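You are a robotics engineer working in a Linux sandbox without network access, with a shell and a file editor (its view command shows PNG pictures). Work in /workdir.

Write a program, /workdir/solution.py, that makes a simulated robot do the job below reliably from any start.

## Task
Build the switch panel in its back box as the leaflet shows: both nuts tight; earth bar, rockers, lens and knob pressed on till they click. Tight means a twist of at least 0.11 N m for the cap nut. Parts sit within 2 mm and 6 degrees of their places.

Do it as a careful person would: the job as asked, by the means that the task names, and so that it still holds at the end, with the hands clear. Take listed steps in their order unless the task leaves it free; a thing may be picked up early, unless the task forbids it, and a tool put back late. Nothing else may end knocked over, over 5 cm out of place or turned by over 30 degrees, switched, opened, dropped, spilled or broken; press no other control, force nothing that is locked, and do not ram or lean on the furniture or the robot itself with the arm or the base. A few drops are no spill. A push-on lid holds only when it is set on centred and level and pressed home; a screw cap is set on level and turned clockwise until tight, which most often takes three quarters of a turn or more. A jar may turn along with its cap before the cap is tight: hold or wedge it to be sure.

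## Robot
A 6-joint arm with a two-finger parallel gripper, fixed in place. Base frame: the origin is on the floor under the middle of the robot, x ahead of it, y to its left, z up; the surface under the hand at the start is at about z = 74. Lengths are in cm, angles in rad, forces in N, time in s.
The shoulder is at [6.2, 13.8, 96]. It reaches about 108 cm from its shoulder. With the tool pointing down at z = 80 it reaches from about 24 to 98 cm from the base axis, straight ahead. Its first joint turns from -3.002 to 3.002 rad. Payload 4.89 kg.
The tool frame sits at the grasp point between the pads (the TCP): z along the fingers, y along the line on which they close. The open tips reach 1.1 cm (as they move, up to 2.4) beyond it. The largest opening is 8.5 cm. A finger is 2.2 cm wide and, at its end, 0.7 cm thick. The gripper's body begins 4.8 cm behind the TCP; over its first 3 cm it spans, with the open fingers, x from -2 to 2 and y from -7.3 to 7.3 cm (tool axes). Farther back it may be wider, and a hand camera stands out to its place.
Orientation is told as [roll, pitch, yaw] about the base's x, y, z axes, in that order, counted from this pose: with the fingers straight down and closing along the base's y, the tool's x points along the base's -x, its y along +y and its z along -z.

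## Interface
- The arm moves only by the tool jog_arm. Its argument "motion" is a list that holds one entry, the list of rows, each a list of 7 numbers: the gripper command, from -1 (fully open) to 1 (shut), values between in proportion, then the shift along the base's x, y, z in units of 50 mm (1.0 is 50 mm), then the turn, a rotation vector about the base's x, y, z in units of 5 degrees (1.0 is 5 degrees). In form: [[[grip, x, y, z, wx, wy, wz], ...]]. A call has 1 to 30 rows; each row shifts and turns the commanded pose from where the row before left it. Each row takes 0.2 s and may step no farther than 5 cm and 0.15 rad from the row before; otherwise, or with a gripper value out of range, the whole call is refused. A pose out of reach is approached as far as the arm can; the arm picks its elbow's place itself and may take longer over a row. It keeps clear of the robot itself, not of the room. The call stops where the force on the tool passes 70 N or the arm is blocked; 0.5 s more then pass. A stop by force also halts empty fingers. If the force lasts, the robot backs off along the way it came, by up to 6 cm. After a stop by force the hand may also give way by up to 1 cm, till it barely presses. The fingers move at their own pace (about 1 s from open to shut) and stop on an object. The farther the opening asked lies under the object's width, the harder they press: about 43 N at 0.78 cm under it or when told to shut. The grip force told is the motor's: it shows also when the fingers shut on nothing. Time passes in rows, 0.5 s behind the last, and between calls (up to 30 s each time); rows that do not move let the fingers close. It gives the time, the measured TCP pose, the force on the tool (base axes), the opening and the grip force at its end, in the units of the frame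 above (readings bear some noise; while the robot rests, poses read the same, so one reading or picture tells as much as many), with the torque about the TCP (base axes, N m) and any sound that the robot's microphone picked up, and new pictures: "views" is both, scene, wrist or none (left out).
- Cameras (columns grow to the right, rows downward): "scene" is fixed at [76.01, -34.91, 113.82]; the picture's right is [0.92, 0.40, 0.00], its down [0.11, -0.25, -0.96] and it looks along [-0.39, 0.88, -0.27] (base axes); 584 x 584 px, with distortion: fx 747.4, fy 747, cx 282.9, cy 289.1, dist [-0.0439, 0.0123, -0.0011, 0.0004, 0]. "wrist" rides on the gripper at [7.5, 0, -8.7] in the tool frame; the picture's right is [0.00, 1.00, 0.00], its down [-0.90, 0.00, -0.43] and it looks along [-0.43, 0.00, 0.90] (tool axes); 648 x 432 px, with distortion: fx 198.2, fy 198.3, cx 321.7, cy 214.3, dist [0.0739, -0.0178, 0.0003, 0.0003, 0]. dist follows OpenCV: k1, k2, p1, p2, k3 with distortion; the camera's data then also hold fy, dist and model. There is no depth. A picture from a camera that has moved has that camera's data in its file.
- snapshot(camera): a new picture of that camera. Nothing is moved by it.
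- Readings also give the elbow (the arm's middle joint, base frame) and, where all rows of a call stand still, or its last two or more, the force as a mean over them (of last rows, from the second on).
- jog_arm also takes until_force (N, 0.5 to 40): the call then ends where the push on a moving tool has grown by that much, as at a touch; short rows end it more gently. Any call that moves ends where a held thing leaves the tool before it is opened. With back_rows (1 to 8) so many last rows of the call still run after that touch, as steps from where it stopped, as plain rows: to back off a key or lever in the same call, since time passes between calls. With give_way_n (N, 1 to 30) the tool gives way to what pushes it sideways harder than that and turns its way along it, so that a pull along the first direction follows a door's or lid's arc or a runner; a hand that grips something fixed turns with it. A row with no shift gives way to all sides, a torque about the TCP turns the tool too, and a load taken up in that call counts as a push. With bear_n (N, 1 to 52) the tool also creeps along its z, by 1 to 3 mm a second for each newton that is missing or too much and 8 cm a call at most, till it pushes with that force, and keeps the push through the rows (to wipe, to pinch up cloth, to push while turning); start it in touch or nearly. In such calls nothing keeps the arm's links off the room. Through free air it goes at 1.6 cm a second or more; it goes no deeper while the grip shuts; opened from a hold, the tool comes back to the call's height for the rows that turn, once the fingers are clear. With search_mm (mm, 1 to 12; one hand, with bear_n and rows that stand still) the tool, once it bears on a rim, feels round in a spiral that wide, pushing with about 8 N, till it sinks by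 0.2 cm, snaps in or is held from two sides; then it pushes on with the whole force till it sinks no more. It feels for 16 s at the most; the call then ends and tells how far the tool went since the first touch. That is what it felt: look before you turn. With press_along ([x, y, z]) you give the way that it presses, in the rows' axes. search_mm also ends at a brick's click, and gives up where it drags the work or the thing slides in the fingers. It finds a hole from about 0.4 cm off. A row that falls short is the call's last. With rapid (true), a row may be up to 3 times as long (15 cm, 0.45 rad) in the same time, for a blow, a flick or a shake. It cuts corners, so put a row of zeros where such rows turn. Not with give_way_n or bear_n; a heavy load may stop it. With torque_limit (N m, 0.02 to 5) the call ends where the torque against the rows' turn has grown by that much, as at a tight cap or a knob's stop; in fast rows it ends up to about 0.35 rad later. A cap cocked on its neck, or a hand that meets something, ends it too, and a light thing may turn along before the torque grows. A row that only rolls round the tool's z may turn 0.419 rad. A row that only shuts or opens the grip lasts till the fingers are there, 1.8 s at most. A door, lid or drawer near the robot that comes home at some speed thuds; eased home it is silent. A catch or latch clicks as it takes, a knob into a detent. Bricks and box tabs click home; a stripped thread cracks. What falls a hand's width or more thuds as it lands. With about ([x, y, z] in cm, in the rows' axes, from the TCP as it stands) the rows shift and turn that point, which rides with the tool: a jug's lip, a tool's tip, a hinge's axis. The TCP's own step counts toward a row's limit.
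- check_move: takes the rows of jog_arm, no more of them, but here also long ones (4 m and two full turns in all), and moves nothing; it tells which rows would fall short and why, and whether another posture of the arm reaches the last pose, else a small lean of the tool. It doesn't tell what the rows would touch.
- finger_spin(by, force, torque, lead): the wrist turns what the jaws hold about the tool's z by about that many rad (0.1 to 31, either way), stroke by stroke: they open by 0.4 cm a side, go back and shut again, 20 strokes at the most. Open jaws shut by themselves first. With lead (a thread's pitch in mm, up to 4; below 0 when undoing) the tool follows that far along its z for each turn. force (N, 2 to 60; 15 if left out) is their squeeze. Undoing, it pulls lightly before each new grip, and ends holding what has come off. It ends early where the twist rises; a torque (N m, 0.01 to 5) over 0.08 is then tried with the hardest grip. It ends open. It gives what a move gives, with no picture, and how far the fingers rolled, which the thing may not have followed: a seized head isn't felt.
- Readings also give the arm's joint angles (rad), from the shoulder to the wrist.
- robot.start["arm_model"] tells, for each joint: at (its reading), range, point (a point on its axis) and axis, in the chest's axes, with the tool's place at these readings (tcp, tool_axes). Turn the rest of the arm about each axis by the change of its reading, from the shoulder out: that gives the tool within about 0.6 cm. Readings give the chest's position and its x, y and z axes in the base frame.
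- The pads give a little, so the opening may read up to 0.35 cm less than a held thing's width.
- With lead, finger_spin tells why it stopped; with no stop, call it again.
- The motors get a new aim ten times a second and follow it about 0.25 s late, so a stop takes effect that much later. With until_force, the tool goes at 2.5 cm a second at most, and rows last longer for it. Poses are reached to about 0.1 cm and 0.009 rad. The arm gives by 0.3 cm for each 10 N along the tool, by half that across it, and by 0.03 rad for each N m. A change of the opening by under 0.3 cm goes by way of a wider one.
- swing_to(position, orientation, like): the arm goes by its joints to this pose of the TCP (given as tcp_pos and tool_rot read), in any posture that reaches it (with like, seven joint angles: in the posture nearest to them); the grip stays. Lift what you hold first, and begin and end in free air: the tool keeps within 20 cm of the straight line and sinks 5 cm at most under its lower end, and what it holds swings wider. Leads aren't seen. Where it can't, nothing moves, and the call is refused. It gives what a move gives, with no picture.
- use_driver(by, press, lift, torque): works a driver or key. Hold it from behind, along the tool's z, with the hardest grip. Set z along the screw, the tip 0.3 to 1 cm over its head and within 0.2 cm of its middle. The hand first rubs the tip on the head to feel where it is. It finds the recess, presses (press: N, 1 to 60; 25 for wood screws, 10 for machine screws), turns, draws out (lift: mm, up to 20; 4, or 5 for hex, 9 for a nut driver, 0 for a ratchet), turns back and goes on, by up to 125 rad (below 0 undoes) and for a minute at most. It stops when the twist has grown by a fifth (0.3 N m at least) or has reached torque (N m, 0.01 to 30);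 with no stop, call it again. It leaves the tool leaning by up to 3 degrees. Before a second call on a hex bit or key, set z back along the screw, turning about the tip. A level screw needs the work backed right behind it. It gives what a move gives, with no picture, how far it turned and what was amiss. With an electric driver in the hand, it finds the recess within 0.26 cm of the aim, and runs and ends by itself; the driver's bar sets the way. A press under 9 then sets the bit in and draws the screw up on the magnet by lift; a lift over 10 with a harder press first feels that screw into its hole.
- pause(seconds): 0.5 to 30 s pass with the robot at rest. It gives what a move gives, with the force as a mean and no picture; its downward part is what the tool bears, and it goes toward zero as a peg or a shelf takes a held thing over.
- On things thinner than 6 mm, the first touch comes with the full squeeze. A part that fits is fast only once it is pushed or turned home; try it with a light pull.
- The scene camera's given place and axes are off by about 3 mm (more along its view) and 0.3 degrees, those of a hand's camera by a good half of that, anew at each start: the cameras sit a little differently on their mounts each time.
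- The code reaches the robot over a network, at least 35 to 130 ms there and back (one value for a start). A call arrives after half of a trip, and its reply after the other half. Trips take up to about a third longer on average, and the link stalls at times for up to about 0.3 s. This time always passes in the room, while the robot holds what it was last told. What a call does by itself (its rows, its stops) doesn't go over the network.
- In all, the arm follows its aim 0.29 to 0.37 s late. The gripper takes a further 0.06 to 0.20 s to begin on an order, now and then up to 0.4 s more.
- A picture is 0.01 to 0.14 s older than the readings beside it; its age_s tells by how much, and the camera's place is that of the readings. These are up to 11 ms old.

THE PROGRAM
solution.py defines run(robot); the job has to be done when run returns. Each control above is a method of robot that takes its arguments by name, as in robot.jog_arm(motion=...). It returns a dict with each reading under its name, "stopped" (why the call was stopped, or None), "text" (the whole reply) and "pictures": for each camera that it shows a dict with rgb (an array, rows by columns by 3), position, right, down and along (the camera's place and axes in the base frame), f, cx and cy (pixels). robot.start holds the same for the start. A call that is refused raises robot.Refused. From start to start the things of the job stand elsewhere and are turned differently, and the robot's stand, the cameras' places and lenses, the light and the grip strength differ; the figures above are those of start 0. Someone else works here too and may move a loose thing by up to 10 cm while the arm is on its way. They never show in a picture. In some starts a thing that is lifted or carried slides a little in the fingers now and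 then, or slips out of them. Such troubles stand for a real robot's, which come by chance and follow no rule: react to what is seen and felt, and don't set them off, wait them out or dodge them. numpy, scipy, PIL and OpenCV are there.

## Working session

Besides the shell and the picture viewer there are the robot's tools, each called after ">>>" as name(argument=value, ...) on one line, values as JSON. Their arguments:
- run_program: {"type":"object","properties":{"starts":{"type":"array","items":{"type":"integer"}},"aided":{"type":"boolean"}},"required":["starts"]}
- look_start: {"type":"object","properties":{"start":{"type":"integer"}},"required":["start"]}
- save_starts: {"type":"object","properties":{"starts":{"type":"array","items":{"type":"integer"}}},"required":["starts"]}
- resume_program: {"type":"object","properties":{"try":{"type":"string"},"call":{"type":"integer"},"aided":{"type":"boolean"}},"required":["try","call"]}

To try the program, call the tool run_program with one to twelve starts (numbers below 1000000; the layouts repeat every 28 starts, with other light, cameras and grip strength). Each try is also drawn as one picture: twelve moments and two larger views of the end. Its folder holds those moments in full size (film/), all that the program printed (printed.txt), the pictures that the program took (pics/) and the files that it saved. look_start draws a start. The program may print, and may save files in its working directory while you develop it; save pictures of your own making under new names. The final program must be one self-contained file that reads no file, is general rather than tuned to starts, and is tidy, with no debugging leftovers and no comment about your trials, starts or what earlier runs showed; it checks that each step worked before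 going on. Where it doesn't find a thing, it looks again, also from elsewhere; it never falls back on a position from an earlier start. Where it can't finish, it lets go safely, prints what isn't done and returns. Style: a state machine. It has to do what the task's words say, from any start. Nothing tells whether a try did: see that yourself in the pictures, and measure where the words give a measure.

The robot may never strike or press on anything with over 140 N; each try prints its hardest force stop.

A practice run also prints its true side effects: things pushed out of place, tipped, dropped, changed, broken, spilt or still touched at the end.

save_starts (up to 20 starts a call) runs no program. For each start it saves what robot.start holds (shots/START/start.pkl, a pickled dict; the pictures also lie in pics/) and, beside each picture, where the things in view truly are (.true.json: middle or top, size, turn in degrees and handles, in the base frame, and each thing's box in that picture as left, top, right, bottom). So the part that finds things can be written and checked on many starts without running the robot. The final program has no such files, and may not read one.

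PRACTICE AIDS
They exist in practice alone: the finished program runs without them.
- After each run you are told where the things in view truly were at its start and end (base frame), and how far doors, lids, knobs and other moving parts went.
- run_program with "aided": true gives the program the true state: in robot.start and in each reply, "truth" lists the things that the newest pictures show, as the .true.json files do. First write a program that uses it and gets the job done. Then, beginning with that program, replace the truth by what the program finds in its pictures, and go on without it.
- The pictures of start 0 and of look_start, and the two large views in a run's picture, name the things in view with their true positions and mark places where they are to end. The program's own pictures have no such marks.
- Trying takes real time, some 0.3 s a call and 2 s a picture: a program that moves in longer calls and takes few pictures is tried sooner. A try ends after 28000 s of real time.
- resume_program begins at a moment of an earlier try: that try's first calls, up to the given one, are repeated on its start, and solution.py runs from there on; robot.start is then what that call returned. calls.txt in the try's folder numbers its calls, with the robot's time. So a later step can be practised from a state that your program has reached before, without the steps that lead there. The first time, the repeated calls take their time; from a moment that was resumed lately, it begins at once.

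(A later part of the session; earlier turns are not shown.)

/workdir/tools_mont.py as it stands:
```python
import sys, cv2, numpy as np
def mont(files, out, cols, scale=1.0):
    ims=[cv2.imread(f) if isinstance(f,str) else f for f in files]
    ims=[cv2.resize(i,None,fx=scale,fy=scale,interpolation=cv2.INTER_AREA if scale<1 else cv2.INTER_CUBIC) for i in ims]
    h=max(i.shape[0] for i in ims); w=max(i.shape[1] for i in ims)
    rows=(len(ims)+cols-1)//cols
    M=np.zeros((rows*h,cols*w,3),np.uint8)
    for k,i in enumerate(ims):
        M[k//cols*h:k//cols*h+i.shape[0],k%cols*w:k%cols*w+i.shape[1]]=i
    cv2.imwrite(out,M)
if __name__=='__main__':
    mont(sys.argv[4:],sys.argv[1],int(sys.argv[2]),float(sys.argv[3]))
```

```bash
cd /workdir; cat src/e_plan.py src/f_arm.py
```

```text
# ---------------------------------------------------------------- room to move

class Bench:
    """The bench around the box: where its top is, and how high other things stand on and by it."""
    HALF = np.array([64.0, 44.0])
    COARSE, FINE = 0.4, 0.1

    def __init__(self, box, views, things):
        self.back = inverse(box)
        chart = Chart(box, *self.HALF, self.COARSE)
        top = np.max([chart.colour([view], ('bench',), 0.0, things)[0] for view in views], 0) > 0.5
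        under = self._stamp(np.zeros(top.shape, np.float32), self.COARSE, things, 0.9, whole=True) > 0
        top = cv2.morphologyEx((top | under).astype(np.uint8), cv2.MORPH_OPEN, np.ones((3, 3), np.uint8))
        top = cv2.morphologyEx(top, cv2.MORPH_CLOSE, np.ones((3, 3), np.uint8))
        labels = cv2.connectedComponents(top, connectivity=4)[1]
        self.top = labels == np.bincount(labels[top > 0]).argmax()
        self.inside = cv2.distanceTransform(self.top.astype(np.uint8), cv2.DIST_L2, 3) * self.COARSE

        # What breaks the top is a low thing, unless it joins what stands at the back: then it is the
        # foot of a board that leans back, such as the leaflet. Where there is no top at all is a wall.
        behind_edge = np.logical_or.accumulate(self.top)
        labels = cv2.connectedComponents((behind_edge & ~self.top).astype(np.uint8))[1]
        board = np.logical_or.accumulate(np.isin(labels, labels[-1]) & (labels > 0))
        heights = np.where(board, 1.9 * self.COARSE * board.cumsum(0), 3.0 * (labels > 0)).astype(np.float32)
        heights = cv2.dilate(cv2.morphologyEx(heights, cv2.MORPH_CLOSE, np.ones((1, 15))), np.ones((1, 3)))
        heights[np.flatnonzero(self.top.sum(1) * self.COARSE > 6)[-1] - 1:] = 99
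        wall = self.top.sum(0) * self.COARSE < 10
        heights[:, np.convolve(wall, np.ones(7), 'same') > 0] = 99
        self.fixed = cv2.resize(heights, None, fx=4, fy=4, interpolation=cv2.INTER_NEAREST)
        self.front = chart.y[np.median(self.top.argmax(0)[~wall]).astype(int), 0]
        self.ends = chart.x[0, ~wall][[0, -1]]

    def _cells(self, points, cell):
        return (apply(self.back, points)[..., :2] + self.HALF) / cell

    def _stamp(self, heights, cell, things, margin, whole=False):
        slabs = []
        for thing in things:
            for low, high in [thing.kind.shape.extent()] if whole else thing.kind.shape.bounds():
                points = apply(thing.pose, corners(low - margin, high + margin))
                slabs.append((points[:, 2].max() - margin - TABLE, points))
        for height, points in slabs:
            cells = cv2.convexHull(self._cells(points, cell).round().astype(np.int32))[:, 0]
            (left, top), (right, bottom) = cells.min(0).clip(0), cells.max(0) + 1
            window = heights[top:bottom, left:right]
            if window.size:
                np.maximum(window, cv2.fillConvexPoly(np.zeros_like(window), cells - (left, top), height), out=window)
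        return heights

    def heights(self, things, margin):
        """The map of heights with these things on it, each grown sideways by the margin."""
        return self._stamp(self.fixed.copy(), self.FINE, things, margin)

    def _read(self, image, points, cell):
        cells = self._cells(points, cell).round().astype(int).clip(0, np.array(image.shape[::-1]) - 1)
        return image[cells[..., 1], cells[..., 0]]

    def overlap(self, heights, points):
        """By how much points would have to rise to clear the map."""
        return (self._read(heights, points, self.FINE) + TABLE - points[:, 2]).max()

    def room(self, points):
        """How far each point is from the nearest edge of the free top."""
        return self._read(self.inside, points, self.COARSE)

    def route(self, start, goal, points, things, gap, floor, hub):
        """Tool poses that rise, pass over everything by the gap and sink to the goal; None if there are none."""
        heights = self.heights(things, 1.2)
        if apart(start, goal) > 2:      # a loose part may have been moved into the way
            heights = np.maximum(heights, floor)
        keep, take = start[:3, :3], goal[:3, :3]
        for stops in ([], [frame(goal[:3, 3], keep)], [frame(start[:3, 3], take)], [frame(hub, keep), frame(hub, take)]):
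            path = [start]
            for stop in stops + [goal]:
                path += way(path[-1], stop)
            lifts = np.array([max(0.0, self.overlap(heights, with_wrist(pose, points)) + gap) for pose in path])
            order = np.arange(len(path))
            lifts = (lifts - 1.2 * (abs(order - order[:, None]) - 1).clip(0)).max(1)
            path = [raised(pose, lift) for pose, lift in zip(path, lifts)]
            if lifts.max() < 16 and all(reachable(pose, -0.4) for pose in path):
                return way(start, path[0], 1.0) + path[:1] + path + path[-1:] + way(path[-1], goal, 1.0)
        return None


class Use(Enum):
    FIT = auto()
    MOVE = auto()
    RIGHT = auto()


@dataclass
class Hold:
    """A way to hold a part: a point on it, the turn of the fingers from its y, their height and their tilt."""
    use: Use
    width: float
    tips: float
    x: float = 0.0
    y: float = 0.0
    yaw: float = 0.0
    tilt: float = 0.0

    def tool(self, part):
        spot = apply(part, (self.x, self.y, 0.0))
        pose = tool_pose(spot, heading(part) + self.yaw, self.tilt)
        along = pose[:3, 2]
        pose[:3, 3] += UP * (self.tips + 1.1 * abs(np.sin(self.tilt))) + along * (0.4, 0.4, 0)
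        pose[:3, 3] -= along * tip_length(self.width)
        return pose


def useful_holds(kind):
    """Holds from which an upright part can be fitted, or a lying one turned toward upright."""
    yaws = np.arange(24) * np.pi / 12 if kind.round else (0.0, np.pi)
    if not kind.lean:
        return [Hold(Use.FIT, kind.width, kind.tips, yaw=yaw) for yaw in yaws]
    swing, tips = kind.lean - kind.righted.lean, max(0.15, kind.height / 2 - 1.1)
    return [Hold(Use.RIGHT, kind.width, tips, yaw=side + flip, tilt=share * swing)
            for side in (yaws if kind.period == np.pi else (0.0,)) for flip, share in ((0, -0.55), (np.pi, 0.45))]


def moving_holds(kind, tilt):
    """Holds that are good enough to move a part to a better place."""
    if kind.round:
        spots = [(kind.width, 0.2, aside * np.cos(yaw), aside * np.sin(yaw), yaw)
                 for yaw in np.arange(12) * np.pi / 12 for aside in (0, -0.5, 0.5)]
    elif kind.lean:
        spots = [(kind.width, 0.15, 0, 0, 0)]
    elif kind in (GRID, COVER):
        spots = [(kind.width, 0.15, x, 0, 0) for x in (0, -3, 3, -6, 6)]
        if kind is COVER:
            spots += [(0.9, 0.15, x, y, 0) for x in (0, -4, 4) for y in (-2.44, 2.44)]
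            spots += [(2.84, 0.15, x, 0, np.pi / 2) for x in (-9.27, 9.27)]
        spots = spots if abs(tilt) < 0.3 else []
    else:
        half_x, half_y, height = kind.face
        tips = 2.15 if height > 3 else 0.2
        spots = [(kind.width, tips, share * half_x, 0, 0) for share in (0, -0.6, 0.6)]
        spots += [(2 * half_x, tips, 0, share * half_y, np.pi / 2) for share in (0, -0.6, 0.6)]
    return [Hold(Use.MOVE, width, tips, x, y, yaw + flip, tilt)
            for width, tips, x, y, yaw in spots for flip in (0, np.pi)]


def hover_height(kind, hold):
    return max(2.5, kind.face[2] + 2.2 - hold.tips)


def choose_hold(bench, part, others, holds, margins=(1.0, 0.5, 0.2), spare=0.0):
    """The hold with the most room around it and the opening to go down with, or None."""
    tools = [(hold, hold.tool(part.pose)) for hold in holds]
    tools = [(hold, tool) for hold, tool in tools
             if reachable(tool, spare) and reachable(raised(tool, hover_height(part.kind, hold)), spare)]
    tools.sort(key=lambda pair: abs(posture(pair[1])[2]) + 4 * np.hypot(pair[0].x, pair[0].y))
    for margin in margins if tools else ():
        heights = bench.heights(others, margin)
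        for play in (1.6, 0.8):
            for hold, tool in tools:
                opening = round(min(hold.width + play, OPEN), 1)
                if bench.overlap(heights, with_wrist(tool, hand_points(hold.width, opening))) < -0.05:
                    return hold, opening
    return None


def choose_moving_hold(bench, part, others):
    for margins, tilt in product(((1.0, 0.5), (0.2,)), (0.0, 0.26, 0.52, 0.78)):
        holds = moving_holds(part.kind, tilt) + (moving_holds(part.kind, -tilt) if tilt else [])
        choice = choose_hold(bench, part, others, holds, margins, spare=0.5)
        if choice:
            return choice
    return None


def parking_place(bench, part, tool, width, others, shunned):
    """The nearest free pose on the bench for the held part from which it can be taken up again to some use."""
    grip = inverse(part.pose) @ tool
    outline = skin(part.kind.shape.bounds(), 0.6)
    hand = hand_points(width, round(width + 1.2, 1))
    grip = raised(grip, max(0.0, -apply(grip, hand)[:, 2].min()) + 0.3)     # the fingers may touch down first
    level = flat(*part.pose[:2, 3], TABLE, heading(tool) - heading(grip))
    steps = sorted(product(np.arange(-44, 45, 2.0), repeat=2), key=lambda step: np.hypot(*step))
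    for space in (2.5, 1.0):
        heights = bench.heights(others, space)
        for step, yaw in product(steps, np.array([0, 1, -1, 2, -2, 3, -3, 4]) * np.pi / 4):
            place = flat(*step) @ level @ flat(0, 0, 0, yaw)
            if (bench.room(apply(place, outline)).min() > space + 1
                    and bench.overlap(heights, apply(place, outline)) < 0.05
                    and all(apart(place, thing.pose) > 7 + thing.kind.face[0] + part.kind.face[0] for thing in shunned)
                    and reachable(raised(place @ grip, 5), 3)
                    and bench.overlap(heights, with_wrist(place @ grip, hand)) < 0
                    and choose_hold(bench, Thing(part.kind, place), others, useful_holds(part.kind), (1.0,), 3)):
                return place
    return None


# ---------------------------------------------------------------- the arm

SHUT = 0.0


def capped(vector, limit):
    return vector * min(1.0, limit / (np.linalg.norm(vector) + 1e-12))


class Arm:
    """The arm's rows shift its commanded pose, which is followed here as the aim."""

    def __init__(self, robot):
        self.robot = robot
        self.mount, self.tint = np.eye(4), None
        self.clicks = 0
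        self._take(robot.start)
        self.aim, self.opening = self.pose, OPEN

    def _take(self, reply):
        self.reply = reply
        self.pose = frame(reply['tcp_pos'], Rotation.from_euler('xyz', reply['tool_rot']).as_matrix() @ HAND_DOWN)
        self.width = reply['width']
        self.clicks += any(line.startswith('heard') and ('snap' in line or 'click' in line)
                           for line in reply['text'].splitlines())

    def _check_aim(self):
        """At rest the commanded pose lies within the arm's resolution of the measured one."""
        shift, twist = self.aim[:3, 3] - self.pose[:3, 3], turn_between(self.pose, self.aim)
        self.aim = frame(self.pose[:3, 3] + np.r_[capped(shift[:2], 0.07), capped(shift[2:], 0.07)],
                         turn(capped(twist, 0.007)) @ self.pose[:3, :3])

    def follow(self, poses, rest=3, **options):
        """Goes through the poses and rests; tells whether it got there without a stop."""
        grip = 1 - 2 * self.opening / OPEN
        poses = poses + (poses[-1:] or [self.aim]) * rest
        for first in range(0, len(poses), 30):
            ends = poses[first:first + 30]
            rows = [[grip, *(end[:3, 3] - start[:3, 3]) / 5, *np.degrees(turn_between(start, end)) / 5]
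                    for start, end in zip([self.aim] + ends, ends)]
            self._take(self.robot.jog_arm(motion=[np.array(rows).tolist()], **options))
            self.aim = self.pose if self.reply['stopped'] else ends[-1]
            if self.reply['stopped']:
                return False
        if rest:
            self._check_aim()
        return True

    def move(self, goal, stride=2.5, **options):
        return self.follow(way(self.aim, goal, stride), **options)

    def rise(self, height):
        return self.move(raised(self.aim, height), 1.0)

    def grip(self, opening):
        self.opening = min(opening, OPEN)
        self.follow([], rest=4)

    def settle(self, goal):
        """Takes out what is left of the way to a pose; tells whether nothing stopped it."""
        for _ in range(3):
            if np.linalg.norm(goal[:3, 3] - self.aim[:3, 3]) + 4 * np.linalg.norm(turn_between(self.aim, goal)) < 0.02:
                break
            if not self.move(goal, 0.6):
                return False
        return True

    def feel(self, goal, force, stride):
        """Goes slowly to a pose; tells whether it touched something on the way."""
        return not self.move(goal, stride, rest=0, until_force=force)

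    def press(self, force, **options):
        self.follow([], rest=8, bear_n=force, press_along=[0, 0, -1], **options)

    def ease(self):
        """Takes the push off the tool."""
        push = self.reply['ft_force'][2]
        if push > 2:
            self.rise(0.03 * (push - 1))

    def spin(self, angle, torque, lead):
        """Turns what the fingers hold; returns the twist that ended it, or 0."""
        self._take(self.robot.finger_spin(by=angle, force=25, torque=torque, lead=lead))
        self.aim, self.opening = self.pose, min(self.width, OPEN)
        reason = self.reply['stopped'] or ''
        slipped = re.search(r'at about (\S+) N m', reason)
        return torque if 'torque asked for' in reason else float(slipped.group(1)) if slipped else 0.0

    def look(self):
        picture = self.robot.snapshot(camera='wrist')['pictures']['wrist']
        return View(picture, self.pose, self.width, self.mount, self.tint)
```

```bash
cd /workdir; cat src/g_job.py
```

```text
# ---------------------------------------------------------------- the job

class State(Enum):
    LOCATE = auto()
    SURVEY = auto()
    CHOOSE = auto()
    APPROACH = auto()
    SEARCH = auto()
    GRASP = auto()
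    PARK = auto()
    CARRY = auto()
    INSERT = auto()
    TIGHTEN = auto()
    RELEASE = auto()
    INSPECT = auto()
    GIVE_UP = auto()
    DONE = auto()


GOOD_SCORE = 0.3


class Job:
    def __init__(self, robot):
        self.robot, self.arm = robot, Arm(robot)
        self.steps = [(kind, slot) for kind in LEAFLET for slot in kind.slots]
        self.box = self.bench = None
        self.loose, self.fitted = [], []
        self.part = self.hold = self.opening = None
        self.shunned = []       # parts that the one in work is moved away from
        self.held = None        # the part's pose in the tool frame
        self.calibrated = False
        self.tries = Counter()

    def run(self):
        state = State.LOCATE
        while state is not State.DONE:
            self.tries[state] += 1
            state = getattr(self, state.name.lower())()

    # ------------------------------------------------------------ helpers

    def around(self):
        """Everything known, except the part in work."""
        return [thing for thing in [self.box] + self.fitted + self.loose if thing is not self.part]

    def over_box(self, x, y, z, yaw=0.0, tilt=0.0):
        """A tool pose in the box's frame; with no yaw the camera is on the robot's side."""
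        return tool_pose(apply(self.box.pose, (x, y, z)), heading(self.box.pose) + np.pi / 2 + yaw, tilt)

    def place(self, height):
        """The pose of the part in work at its place, with its underside at a height."""
        return self.box.pose @ flat(self.steps[0][1], 0, height)

    def travel(self, goal, opening=None):
        arm = self.arm
        arm.opening = arm.opening if opening is None else opening
        if self.held is None:
            points, gap = hand_points(round(min(arm.width, OPEN), 1), round(arm.opening, 1)), 2.0
        else:
            part = apply(self.held, skin(self.part.kind.shape.bounds(), 0.6))
            points, gap = np.vstack([hand_points(self.hold.width), part]), 1.0
        hub = apply(self.box.pose, (0, -12, 12))
        floor = max([0.0] + [thing.kind.height for thing in self.loose if thing is not self.part or self.held is None])
        path = self.bench.route(arm.aim, goal, points, self.around(), gap, floor, hub)
        return path is not None and arm.follow(path)

    def look_from(self, x, y, z, yaw=0.0, tilt=0.0):
        """A picture from a pose over the bench, or from as near to it as there is room and reach."""
        heights = self.bench.heights(self.around(), 1.0)
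        for share in np.linspace(1, 0, 25):
            pose = self.over_box(x * share, y * share - 12 * (1 - share), z, yaw, tilt)
            if reachable(pose, 1.5) and self.bench.overlap(heights, with_wrist(pose, hand_points(OPEN))) < -1.5:
                self.travel(pose, OPEN)
                break
        return self.arm.look()

    def look_around(self):
        """Close pictures of the part in work from three sides."""
        x, y = apply(inverse(self.box.pose), self.part.pose[:3, 3])[:2]
        return [self.look_from(x, y, self.part.kind.height + 4.2, yaw) for yaw in (-1.9, 0.0, 1.9)]

    def holding(self):
        return -0.4 < self.arm.width - self.hold.width < 0.25

    def sight(self, view, reach):
        """The part in work as a picture shows it, where it was or within reach of there; else None."""
        kind, pose, others = self.part.kind, self.part.pose, self.around()
        found = [refit(kind, start, [view], others) for start in [pose] + match_outline(kind, pose, [view], others)]
        if max(thing.score for thing in found) < 0.55:
            found += find(kind, [view], Chart(pose, reach, reach, 0.15), others, 3)
        best = max(found, key=lambda thing: thing.score - 0.01 * apart(thing.pose, pose))
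        return best if best.score > GOOD_SCORE else None

    def stayed(self, seen):
        """Takes over the part's pose as seen; tells whether that is where it was thought to be."""
        before, kind = self.part.pose, self.part.kind
        yaw = 0.0 if kind.round else wrap(heading(seen.pose) - heading(before), kind.period)
        self.part.pose = flat(*seen.pose[:3, 3], heading(before) + yaw)
        return apart(before, seen.pose) < 0.45 and abs(yaw) < 0.1

    # ------------------------------------------------------------ states

    def locate(self):
        """Finds the box with the fixed camera, or by turning the hand camera round the base."""
        arm = self.arm
        scene = View(self.robot.snapshot(camera='scene')['pictures']['scene'])
        guesses = [facing_robot(pose) for pose, _ in box_guesses(scene, flat(55, 0, TABLE), 55, 100)[:1]]
        for guess in guesses + [flat(70 * np.cos(a), 70 * np.sin(a), TABLE, a - np.pi / 2) for a in (0, 0.7, -0.7)]:
            self.box = Thing(BOX, guess)
            lookout = next((pose for pose in (self.over_box(0, -back, 30) for back in range(8, 60, 2))
                            if reachable(pose, 2)), arm.pose)
            arm.move(lookout, 3.5)
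            view = arm.look()
            for pose, _ in box_guesses(view, guess, 36, 30):
                pose, support = fit_edges(BOX.shape, facing_robot(pose), [view], reaches=(0.8, 0.5, 0.3, 0.2, 0.1))
                if support > 0.55:
                    self.box.pose = pose
                    self.bench = Bench(pose, [view], [self.box])
                    self.overview, arm.tint = view, view.tint
                    return State.SURVEY
        print('The back box was not found.')
        return State.GIVE_UP

    def survey(self):
        """Looks over the whole bench and lists the loose parts. The first time, it also measures the box."""
        if self.tries[State.SURVEY] > 4:
            return State.GIVE_UP
        shift = 5 * (self.tries[State.SURVEY] - 1)
        self.part = None
        views = [self.look_from(x, y, 22, tilt=tilt) for x, y, tilt in (
            (-26, -20, 0), (shift, -20, 0), (26 + shift, -20, 0), (26, 4, 0.25), (-shift, 4, 0.25), (-26, 4, 0.25))]
        if not self.calibrated:
            close = [self.look_from(x, y, 9.5, yaw, tilt) for x, y, yaw, tilt in (
                (-3, 0, np.pi / 2, 0), (0, 3, 0, 0), (0, 0, 0, 0.5), (3, 0, -np.pi / 2, 0))]
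            self.box.pose, support = fit_edges(BOX.shape, self.box.pose, views + close + [self.overview], calibrate=True,
                                               reaches=(0.45, 0.4, 0.3, 0.2, 0.12) + (0.06,) * 4)
            if support < 0.6:
                return State.SURVEY
            self.arm.mount, self.calibrated = inverse(views[0].given) @ views[0].pose, True
        middle, half = np.mean(self.bench.ends), np.ptp(self.bench.ends) / 2
        chart = Chart(self.box.pose @ flat(middle, self.bench.front + 25), half, 26)
        self.loose = []
        for group, kind in product([views] + [[view] for view in views], PLAINEST_FIRST):
            missing = sum(wanted is kind for wanted, _ in self.steps) - sum(thing.kind is kind for thing in self.loose)
            if missing:
                found = find(kind, group, chart, self.around(), missing + 2)
                self.loose += [thing for thing in found[:missing] if thing.score > GOOD_SCORE]
        self.bench = Bench(self.box.pose, views, self.around())
        return State.CHOOSE

    def choose(self):
        """Picks the part for the next step and a hold on it."""
        if not self.steps:
            return State.INSPECT
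        if self.tries[State.CHOOSE] > 14:
            return State.GIVE_UP
        kind = self.steps[0][0]
        parts = sorted((thing for thing in self.loose if thing.kind is kind), key=lambda thing: -thing.score)
        if not parts:
            return State.SURVEY
        for self.part, self.shunned, choice in self.options(parts):
            if choice:
                self.hold, self.opening = choice
                return State.APPROACH
        print(f'There is no room to take the {kind.name}.')
        return State.SURVEY

    def options(self, parts):
        """Holds to fit one of the parts, else to move one, else to move a neighbour that is in its way."""
        def without(*things):
            return [thing for thing in [self.box] + self.fitted + self.loose if thing not in things]

        for part in parts:
            yield part, [], choose_hold(self.bench, part, without(part), useful_holds(part.kind))
        for part in parts:
            yield part, [], choose_moving_hold(self.bench, part, without(part))
        for part in parts:
            near = sorted((thing for thing in self.loose if thing is not part), key=lambda thing: apart(thing.pose, part.pose))
            for count, other in enumerate(near[:4], 1):
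                if choose_moving_hold(self.bench, part, without(part, *near[:count])):
                    yield other, [part], choose_moving_hold(self.bench, other, without(other))

    def approach(self):
        """Goes over the part and looks whether it is still there."""
        hover = raised(self.hold.tool(self.part.pose), hover_height(self.part.kind, self.hold))
        if not self.travel(hover, self.opening):
            self.arm.rise(2)
            return State.SEARCH
        view = self.arm.look()
        seen = self.sight(view, 12)
        if seen is None:
            return State.SEARCH
        if not self.stayed(seen):
            return State.CHOOSE
        return State.SURVEY if not self.tries[State.SURVEY] and self.crowded(view) > 0.2 else State.GRASP

    def crowded(self, view):
        """The share of the bench under the fingers that something unknown covers."""
        pads = [block(1.1, 0.7, 0, 0, y=side * (self.opening / 2 + 0.7)) for side in (-1, 1)]
        points = apply(self.hold.tool(self.part.pose), skin(pads, 0.2) + UP * tip_length(self.opening))
        points[:, 2] = TABLE
        pixels = view.project(points)[None]
        unknown = (1 - view.colour('bench')) * (1 - view.covered_by(self.around() + [self.part], 0.3))
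        return np.mean(sample(unknown, pixels)[0] * view.shows(points) * (self.bench.room(points) > 1))

    def search(self):
        """Looks for a part that is not where it was, from higher up and from other sides."""
        x, y = apply(inverse(self.box.pose), self.part.pose[:3, 3])[:2]
        for back, aside in ((0, 0), (-8, 7), (7, -7)):
            seen = self.sight(self.look_from(x + aside, y + back, 17), 22)
            if seen:
                self.stayed(seen)
                return State.CHOOSE
        return State.SURVEY

    def grasp(self):
        """Goes down around the part, looks once more and shuts the fingers."""
        arm, tool = self.arm, self.hold.tool(self.part.pose)
        height = hover_height(self.part.kind, self.hold)
        arm.settle(raised(tool, height))
        touched = arm.feel(tool, 4, 0.25)
        if not touched:
            arm.follow([], rest=2)
            seen = self.sight(arm.look(), 3)
            if self.stayed(seen) if seen else self.tries[State.GRASP] > 1:
                arm.grip(SHUT)
                if self.holding():
                    self.held = centred(inverse(arm.pose) @ self.part.pose, self.part.kind, self.hold)
                    self.note('gripped')
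                    if self.hold.use is Use.RIGHT:
                        self.part.kind, self.held = righted(self.held, self.part.kind, self.hold)
                    return State.CARRY if self.hold.use is Use.FIT else State.PARK
                arm.grip(self.opening)
        arm.move(raised(tool, height), 1.0)
        return (State.SURVEY if touched else State.SEARCH) if self.tries[State.GRASP] % 2 == 0 else State.APPROACH

    def park(self):
        """Sets the held part down where it can be taken up well."""
        arm = self.arm
        self.part.pose = arm.pose @ self.held
        place = parking_place(self.bench, self.part, arm.pose, self.hold.width, self.around(), self.shunned)
        if place is None:
            return State.GIVE_UP
        tool = place @ inverse(self.held)
        arrived = self.travel(raised(tool, 1.6))
        if not self.holding():
            return self.lost()
        if not arrived:
            return State.PARK if self.tries[State.PARK] < 6 else State.GIVE_UP
        arm.feel(raised(tool, -0.6), 3, 0.12)
        self.let_go(1.2)
        self.part.pose = place
        arm.rise(hover_height(self.part.kind, self.hold))
        return State.CHOOSE

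    def let_go(self, play):
        self.arm.ease()
        self.arm.grip(self.hold.width + play)
        self.held = None

    def lost(self):
        print(f'The {self.part.kind.name} slipped out of the fingers.')
        self.part.pose = flat(*self.arm.pose[:2, 3], TABLE)
        self.held = None
        self.arm.grip(self.opening)
        return State.SEARCH

    def fitting_tool(self, height):
        """The tool pose that brings the held part over its place."""
        tools = [self.place(height) @ flat(0, 0, 0, yaw - self.hold.yaw) @ inverse(self.held) for yaw in (0, np.pi)]
        return min(tools, key=lambda tool: abs(posture(tool)[2]))

    def carry(self):
        """Brings the part over its place and looks whether it has slid in the fingers."""
        arm, kind = self.arm, self.part.kind
        arrived = self.travel(self.fitting_tool(max(kind.entry, 4.2) + 1.0))
        if not self.holding():
            return self.lost()
        return State.INSERT if arrived and not self.slid(arm.look()) else State.PARK

    def slid(self, view):
        """Whether the part lies plainly otherwise in the fingers than it did."""
        grip = view.tool @ self.held @ flat(0, 0, 0, self.hold.yaw)
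        fits = [fit_edges(self.part.kind.shape, grip @ flat(x, 0), [view], (0,), (0.2, 0.12, 0.06, 0.06))
                for x in (0, -0.35, 0.35, -0.7, 0.7)]
        pose, support = max(fits, key=lambda fit: fit[1] - 0.25 * (apart(fit[0], grip) > 0.3))
        self.note('held %.2f %.2f' % ((inverse(grip) @ pose)[0, 3], support))
        return apart(pose, grip) > 0.3 or support < 0.3

    def height_left(self):
        return (self.arm.pose @ self.held)[2, 3] - self.place(self.part.kind.seat)[2, 3]

    def insert(self):
        """Lowers the part into its place and presses it home."""
        arm, kind = self.arm, self.part.kind
        arm.settle(self.fitting_tool(max(kind.entry, 4.2) + 1.0))
        self.note('over')
        arm.clicks = 0
        if not arm.feel(self.fitting_tool(kind.entry + 0.3), 3, 0.3):
            arm.feel(self.fitting_tool(kind.seat - 0.4), 3, 0.12)
        self.note('touch')
        allowed = 0.6 if kind is NUT else 0.15
        if kind is not NUT:
            arm.press(10 if kind.clicks else 6)
            self.note('pressed')
        if self.height_left() > allowed and not arm.clicks:
            arm.press(12, search_mm=3)
            self.note('searched')
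        if kind.clicks and not arm.clicks and self.height_left() < 0.5:
            arm.press(18)
        if not self.holding():
            return self.lost()
        if kind is NUT and self.height_left() < 0.72:
            return State.TIGHTEN
        if self.height_left() < (0.7 if arm.clicks else 0.08 if kind.clicks else allowed):
            return State.RELEASE
        arm.move(self.fitting_tool(max(kind.entry, 4.2) + 1.0), 0.5)
        return State.PARK

    def note(self, word):
        pass

    def tighten(self):
        """Runs the nut down with the finger tips just over the modules, then feels how high it stands."""
        arm = self.arm
        arm.ease()
        for _ in range(9):
            twist = arm.spin(13, 0.15, 0.8)
            self.note('spun %.2f %s' % (twist, re.findall('fingers rolled: (\\S+)', arm.reply['text'])))
            if twist >= 0.13:
                break
            if arm.width < NUT.width + 0.4:
                arm.grip(NUT.width + 0.8)
            arm.settle(self.over_stud(NUT.seat + 0.85, NUT.width))
        arm.grip(NUT.width + 1.0)
        arm.move(self.over_stud(NUT.seat + NUT.height + 1.2, SHUT), 1.0)
        arm.grip(SHUT)
        home = self.over_stud(NUT.seat + NUT.height, SHUT)
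        touched = arm.feel(raised(home, -0.4), 3, 0.12)
        over = arm.pose[2, 3] - home[2, 3]
        self.note('probe %.2f' % over)
        arm.rise(1.0)
        if touched and twist >= 0.13 and abs(over) < 0.15:
            return State.RELEASE
        arm.grip(NUT.width + 1.0)
        if not touched or over < -0.2:
            return self.lost()
        if self.tries[State.TIGHTEN] > 2:
            return State.GIVE_UP
        arm.feel(self.over_stud(NUT.seat + 0.85, NUT.width), 4, 0.25)
        return State.TIGHTEN

    def over_stud(self, tips, width):
        """The upright tool pose, turned as the hand is now, with the finger tips at a height over the stud."""
        return tool_pose(self.place(tips + tip_length(width))[:3, 3], heading(self.arm.aim))

    def release(self):
        """Lets go, and looks whether the part sits in its place."""
        arm, kind = self.arm, self.part.kind
        self.let_go(0.6 if kind is BAR else 1.0)
        arm.rise(5.5 if kind is BAR else 3.0)
        self.part.pose = self.place(kind.seat)
        if not (self.seated(arm.look()) or self.seated(self.look_from(self.steps[0][1], 3, 13))):
            return self.lost()
        self.loose.remove(self.part)
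        self.fitted.append(self.part)
        self.steps.pop(0)
        self.tries.clear()
        return State.CHOOSE

    def seated(self, view):
        pose, support = fit_edges(self.part.kind.shape, self.part.pose, [view], (0, 1), (0.15, 0.1, 0.06, 0.06),
                                  self.around())
        self.note('seat %s %.2f' % ((inverse(self.part.pose) @ pose)[:2, 3].round(2), support))
        return support > 0.35 and apart(pose, self.part.pose) < 0.3

    def inspect(self):
        self.part = None
        self.look_from(0, 0, 14)
        return State.DONE

    def give_up(self):
        print('Not done: ' + ', '.join(kind.name for kind, _ in self.steps))
        return State.DONE


def centred(held, kind, hold):
    """The pose in the tool frame that a part takes as the fingers shut on it."""
    if not kind.round:
        across = held[:3, :3] @ (-np.sin(hold.yaw), np.cos(hold.yaw), 0)
        held = frame(held[:3, 3], turn(np.cross(across, (0, 1, 0))) @ held[:3, :3])
    return frame((0, -apply(held, (hold.x, hold.y, 0))[1], 0)) @ held


def righted(held, kind, hold):
    """The kind that a lying part becomes as a hold turns it, and that one's pose in the tool frame."""
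    side = flat(0, 0, 0, hold.yaw + np.pi * (hold.tilt > 0))
    return kind.righted, held @ side @ kind.shape.pose @ inverse(kind.righted.shape.pose)


def run(robot):
    Job(robot).run()
```

```bash
cd /workdir; cat dev.py; cat tmp/tipdata.py; cat tmp/tipper.py; cat tmp/ed.py; ls runs; nproc
```

```text
import json,glob,pickle,cv2,numpy as np,time
import sol
from sol import *
from tools_mont import mont
CAM_IN_TOOL=None
def pic(f):
    d=json.load(open(f+'.json')); d['rgb']=cv2.imread(f+'.png')[...,::-1].copy(); return d
def mount_nominal(s):
    st=pickle.load(open('shots/%d/start.pkl'%(s%28),'rb')); v=View(st['pictures']['wrist'])
    T=frame(st['tcp_pos'],Rotation.from_euler('xyz',st['tool_rot']).as_matrix()@HAND_DOWN); return inverse(T)@v.given
def view(f,s,width=8.5,mount=np.eye(4)):
    v=View(pic(f),None,width,mount); v.tool=v.given@inverse(mount_nominal(s)); return v
def survey_files(s): return [f[:-4] for f in sorted(glob.glob('runs/008_start%d/pics/*_wrist.png'%s))][1:]
SS=(2,3,5,8,14,15,19,20,22,23,25,26)
NAMES={'dimmer module':DIMMER,'earth bar':BAR,'lamp module':LAMP,'rocker':ROCKER,'switch module':SWITCH,'lamp lens':LENS,'cap nut':NUT,'outlet module':OUTLET,'dimmer knob':KNOB,'module grid':GRID,'cover plate':COVER}
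def things(T): return [Thing(NAMES[t['name']],flat(*t['centre'][:2],t['foot_top_z'][0],np.radians(t['yaw']))) for t in T]
def truth(s):
    out=[]
    for c in ('scene','wrist'):
        T=json.load(open('shots/%d/pics/000_%s.true.json'%(s,c))); T=T if isinstance(T,list) else T['things']
        for t in things(T):
            if not any(apart(t.pose,o.pose)<.2 for o in out): out.append(t)
    return out
PAL=dict(bench=(90,140,190),white=(255,255,255),cream=(255,240,120),grey=(130,130,130),black=(0,0,0),blue=(0,0,255),orange=(255,130,0),red=(255,0,0),green=(0,180,0),brass=(150,255,0),wood=(140,80,20))
def labels(v):
    o=sum(v.colour(n)[...,None]*np.array(c) for n,c in PAL.items())+(1-v.colour(*PAL))[...,None].clip(0)*np.array((255,0,255))
    return o[...,::-1].clip(0,255).astype(np.uint8)
def bgr(v): return v.image[...,::-1].astype(np.uint8).copy()
KINDS={k.name:k for k in LEAFLET+(BOX,)}
def log(run):
    L=pickle.load(open('runs/%s/log.pkl'%run,'rb'))
    F=sorted(glob.glob('runs/%s/pics/*_wrist.png'%run),key=lambda f:int(f.split('/')[-1].split('_')[0]))[1:]
    if len(F)!=len(L): print('pics',len(F),'log',len(L))
    for e,f in zip(L,F): e['run']=run; e['f']=f[:-4]
    return L
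TINT={}
def run_tint(run):
    if run not in TINT:
        F=sorted(glob.glob('runs/%s/pics/*_wrist.png'%run),key=lambda f:int(f.split('/')[-1].split('_')[0]))
        v=View(pic(F[1][:-4])); v.colour('bench'); TINT[run]=v.tint
    return TINT[run]
def lview(e): return View(pic(e['f']),e['tool'],e['width'],e['mount'],e['tint'] if 'tint' in e else run_tint(e['run']))
def vkind(n,i): return KINDS[n] if i is None else lying(KINDS[n])[i]
def lknown(e): return [Thing(vkind(n,i),p) for (n,p),i in zip(e['known'],e.get('lies',[None]*99))]
def lbench(L):
    S=[e for e in L if e['state']=='survey'][:6]; V=[lview(e) for e in S]; e=next(e for e in L if e['state']=='approach')
    for v in V: v.pose=v.given@L[-1]['mount']
    return Bench(L[-1]['box'],V,lknown(e)+[Thing(KINDS[e['part'][0]],e['part'][1])])
def crop(v,kind,pose,half=60,sc=3,text='',also=None,lab=False):
    im=cv2.resize(labels(v) if lab else (255*(bgr(v)/255.)**.75).astype(np.uint8),None,fx=sc,fy=sc,interpolation=cv2.INTER_CUBIC)
    for ps,col in ((also,(0,255,0)),(pose,(0,0,255))):
        if ps is None: continue
        W=apply(ps,kind.shape.edges(apply(inverse(ps),v.eye))[0]); P=v.project(W[v.shows(W)])
        for q in P: cv2.circle(im,tuple(((q+.5)*sc).astype(int).tolist()),1,col,-1)
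    h=half*sc; c=(v.project(apply(pose,(0,0,kind.face[2]/2)))*sc).astype(int).clip(h,np.array(im.shape[1::-1])-h); im=im[c[1]-h:c[1]+h,c[0]-h:c[0]+h].copy()
    cv2.putText(im,text,(3,14),0,.5,(0,255,255),1); return im
def dd(a,b):
    d=inverse(a)@b; return '%s %s'%(d[:3,3].round(2),np.degrees(Rotation.from_matrix(d[:3,:3]).as_rotvec()).round(1))
np.set_printoptions(suppress=True,linewidth=200)
def true_of(e,kind,near):
    T=[t for t in (e['truth'] or []) if NAMES.get(t['name']) is kind]
    return min(T,key=lambda t:np.linalg.norm(np.array(t['centre'])-near),default=None)
def tline(e,k,p):
    c=apply(p,(0,0,k.height/2)); t=true_of(e,k,c)
    if not t: return 'no truth'
    return 'true d%s yaw%+.0f tilt %s'%((p[:3,:3].T@(np.array(t['centre'])-c)).round(2),np.degrees(wrap(np.radians(t['yaw'])-heading(p),np.pi)),t['tilt'])
import sys; sys.path.insert(0,'.')
from dev import *
OLD={n:tuple(r) for n,r in pickle.load(open('tmp/rests17.pkl','rb')).items()}
def cases(runs=(56,58,59,61,64,70,41,46)):
    out=[]
    for s in runs:
        L=log('017_start%d'%s)
        for i,e in enumerate(L):
            if e['state']=='search' and i>3 and all(x['state']=='examine' for x in L[i-3:i]):
                up=KINDS[e['part'][0]]; rest=None if e['lie'] is None else OLD[up.name][e['lie']]
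                t=true_of(L[i-2],up,e['part'][1][:3,3])
                if t is None: continue
                if t['tilt']<5: rest=None
                k=up if rest is None else lying(up)[min(range(len(up.rests)),key=lambda j:abs(up.rests[j][0]-rest[0])*9+abs(up.rests[j][1]-rest[1]))]
                pose=flat(*t['centre'][:2],TABLE,heading(e['part'][1]))
                if rest is None and e['lie'] is not None: pose=pose@flat(0,0,0,np.radians(OLD[up.name][e['lie']][0]))
                known=[Thing(KINDS[n] if j is None else lying(KINDS[n])[min(j,len(KINDS[n].rests)-1)],p) for (n,p),j in zip(e['known'],e['lies'])]
                out.append(dict(id='%d/%d'%(s,e['n']),up=up,kind=k,rest=rest,pose=pose,close=L[i-3:i],far=e,known=known,t=t))
    return out
if __name__=='__main__':
    o=[]
    for c in cases():
        if c['id'] in sys.argv[1:] or (c['up'].name+str(c['rest'] and c['rest'][1])) in sys.argv[1:]:
            for e in c['close']:
                half=22 if c['up'].round else 40 if c['up'] is not BAR else 55
                v=lview(e); im=crop(v,c['kind'],c['pose']@flat(0,0,50),half,1); h=half
                p=v.project(apply(c['pose'],(0,0,c['kind'].height/2))).astype(int); im=(255*(bgr(v)/255.)**.8).astype(np.uint8)[max(p[1]-h,0):p[1]+h,max(p[0]-h,0):p[0]+h]
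                im=cv2.resize(im,(176,176),interpolation=cv2.INTER_CUBIC); cv2.putText(im,c['id'],(2,12),0,.4,(0,255,255),1); o.append(im)
    mont(o,'tmp/m.png',9,1)

def variant(kind, rest): return lying(kind)[kind.rests.index(rest)]
def pseudo(kind, spin, lean):
    shape = kind.shape.tipped(turn([0, np.radians(lean), 0]) @ turn(UP * np.radians(spin))); top = shape.extent()[1]
    return replace(kind, shape=shape, face=tuple(top), hole=(0, 0), round=False, width=2 * top[1], lean=np.radians(lean) or 1e-6)
SCRIPTS = [(SWITCH, [(0, 90), (0, 180)]), (SWITCH, [(90, 70)]), (SWITCH, [(90, 104)]), (BAR, [(90, 90), (90, 180)]), (NUT, list(CAP_RESTS)),
           (KNOB, list(CAP_RESTS)), (LENS, list(CAP_RESTS)), (ROCKER, [(0, 42)]), (ROCKER, [(90, 34)]), (ROCKER, [(0, 90), (0, 180)]), (ROCKER, [(90, 90)]),
           (LAMP, [(0, 90), (0, 180)]), (DIMMER, [(0, 90)]), (DIMMER, [(90, 70), (90, 146)]), (LAMP, [(90, 70), (90, 150)]), (OUTLET, [(0, 90), (0, 180)])]
class Trial(Dev):
    def truth_line(s):
        c = apply(s.part.pose, (0, 0, s.part.kind.height / 2)); T = [t for t in s.robot.truth or [] if s.part.kind.name.split()[-1] in t['name'] and (s.part.kind.name != 'lamp' or 'lens' not in t['name']) and (s.part.kind.name != 'dimmer' or 'knob' not in t['name'])]
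        if not T: return None, None
        t = min(T, key=lambda t: np.linalg.norm(t['centre'] - c)); return t, s.part.pose[:3, :3].T @ (t['centre'] - c)
    def sight(s, view, reach): return Thing(s.part.kind, s.part.pose, 1.0) if s.part.kind.lean else super().sight(view, reach)
    def crowded(s, v): return 0
    def flip(s, flips=(0,)):
        part = s.part; target = part.kind.righted; start = part.pose
        for n in range(3):
            choice = None
            for f in flips:
                part.pose = start @ flat(0, 0, 0, f); choice = choose_hold(s.bench, part, s.around(), useful_holds(part.kind))
                if choice: break
            choice = choice or choose_moving_hold(s.bench, part, s.around())
            if not choice: print('   no hold'); return False
            s.hold, s.opening = choice; s.shunned = []; s.tries.clear()
            print('   [%d] %s w%.2f tilt %.2f' % (s.robot.n, s.hold.use.name, s.hold.width, s.hold.tilt), end='')
            if s.approach() is not State.GRASP or s.grasp() is not State.PARK: print('   grasp failed w%.2f' % s.arm.width); return False
            print(' got %.2f' % s.arm.width, end='')
            if s.park() is not State.CHOOSE: return False
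            start = part.pose
            if part.kind is target: return True
    def pictures(s):
        s.now = 'examine'; s.look_around(); t, d = s.truth_line()
        x, y = apply(inverse(s.box.pose), s.part.pose[:3, 3])[:2]; s.now = 'search'; s.look_from(x, y, 17)
        if t is None: print(' no truth'); return False
        print(' -> lean %.0f true tilt %s d%s yaw %.0f' % (np.degrees(s.part.kind.lean), t['tilt'], d.round(2), np.degrees(wrap(np.radians(t['yaw']) - heading(s.part.pose)))))
        s.part.pose = s.part.pose @ flat(d[0], d[1])
        return abs(t['tilt'] - np.degrees(s.part.kind.lean)) < 15
    def run(s):
        s.tries[State.SURVEY] = 1; s.locate(); s.survey()
        rng = np.random.default_rng(int(s.overview.image.sum())); used = []
        for i in rng.permutation(len(SCRIPTS)):
            kind, rests = SCRIPTS[i]
            if s.arm.reply['t'] > 850: break
            parts = [t for t in s.loose if t.kind is kind]
            if not parts: continue
            s.part = part = parts[rng.integers(len(parts))]; print(kind.name, rests); spin = rests[0][0]; lean = 0; ok = True
            part.pose = part.pose @ flat(0, 0, 0, -np.radians(spin))
            for _, nxt in rests:
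                part.kind = pseudo(kind, spin, -lean); part.kind.righted = pseudo(kind, spin, -nxt)
                if lean: part.pose = part.pose @ flat(0, 0, 0, np.pi); part.kind.righted.lean += 2 * np.pi; part.kind.lean += 2 * np.pi
                side = globals()['useful_holds']
                ok = s.flip((0,) if lean else (0, np.pi, np.pi / 2, -np.pi / 2) if kind.round else (0, np.pi))
                if not ok: break
                part.kind = variant(kind, (spin, nxt)); part.pose = part.pose @ flat(0, 0, 0, np.pi); lean = nxt
                ok = s.pictures()
                if not ok: break
            while ok and part.kind.lean:
                ok = s.flip() and s.pictures()
            if s.held is not None: return
_uh = useful_holds
def useful_holds(kind):
    if kind.lean and kind not in lying(next(u for u in LEAFLET if u.name == kind.name)):
        if kind.righted is None: return [Hold(Use.MOVE, kind.width, 0.2, yaw=y, tilt=t) for y, t in ((0, .7), (np.pi, -.86))]
        return [h for h in _uh(kind) if abs(wrap(h.yaw + np.pi * (h.tilt > 0))) < 1e-3]
    return _uh(kind)
def sub(path, old, new):
    path='/workdir/'+path; s=open(path).read(); assert s.count(old)==1, (path, s.count(old), old); open(path,'w').write(s.replace(old,new))
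def span(path, first, last, new):
    """replace from `first` up to (not including) `last`"""
    path='/workdir/'+path; s=open(path).read(); assert s.count(first)==1,(first,s.count(first)); a=s.index(first); b=s.index(last,a+1) if last else len(s); open(path,'w').write(s[:a]+new+s[b:])
002_start1
004_start0
005_start0
006_start0
007_start0
008_start14
008_start15
008_start19
008_start2
008_start20
008_start22
008_start23
008_start25
008_start26
008_start3
008_start5
008_start8
009_start0
010_start0
011_start32
011_start34
011_start46
011_start51
012_start29
012_start35
012_start37
012_start38
012_start39
012_start40
012_start41
012_start44
012_start45
012_start49
012_start52
012_start55
016_start35
017_start41
017_start46
017_start56
017_start58
017_start59
017_start61
017_start64
017_start70
2
```

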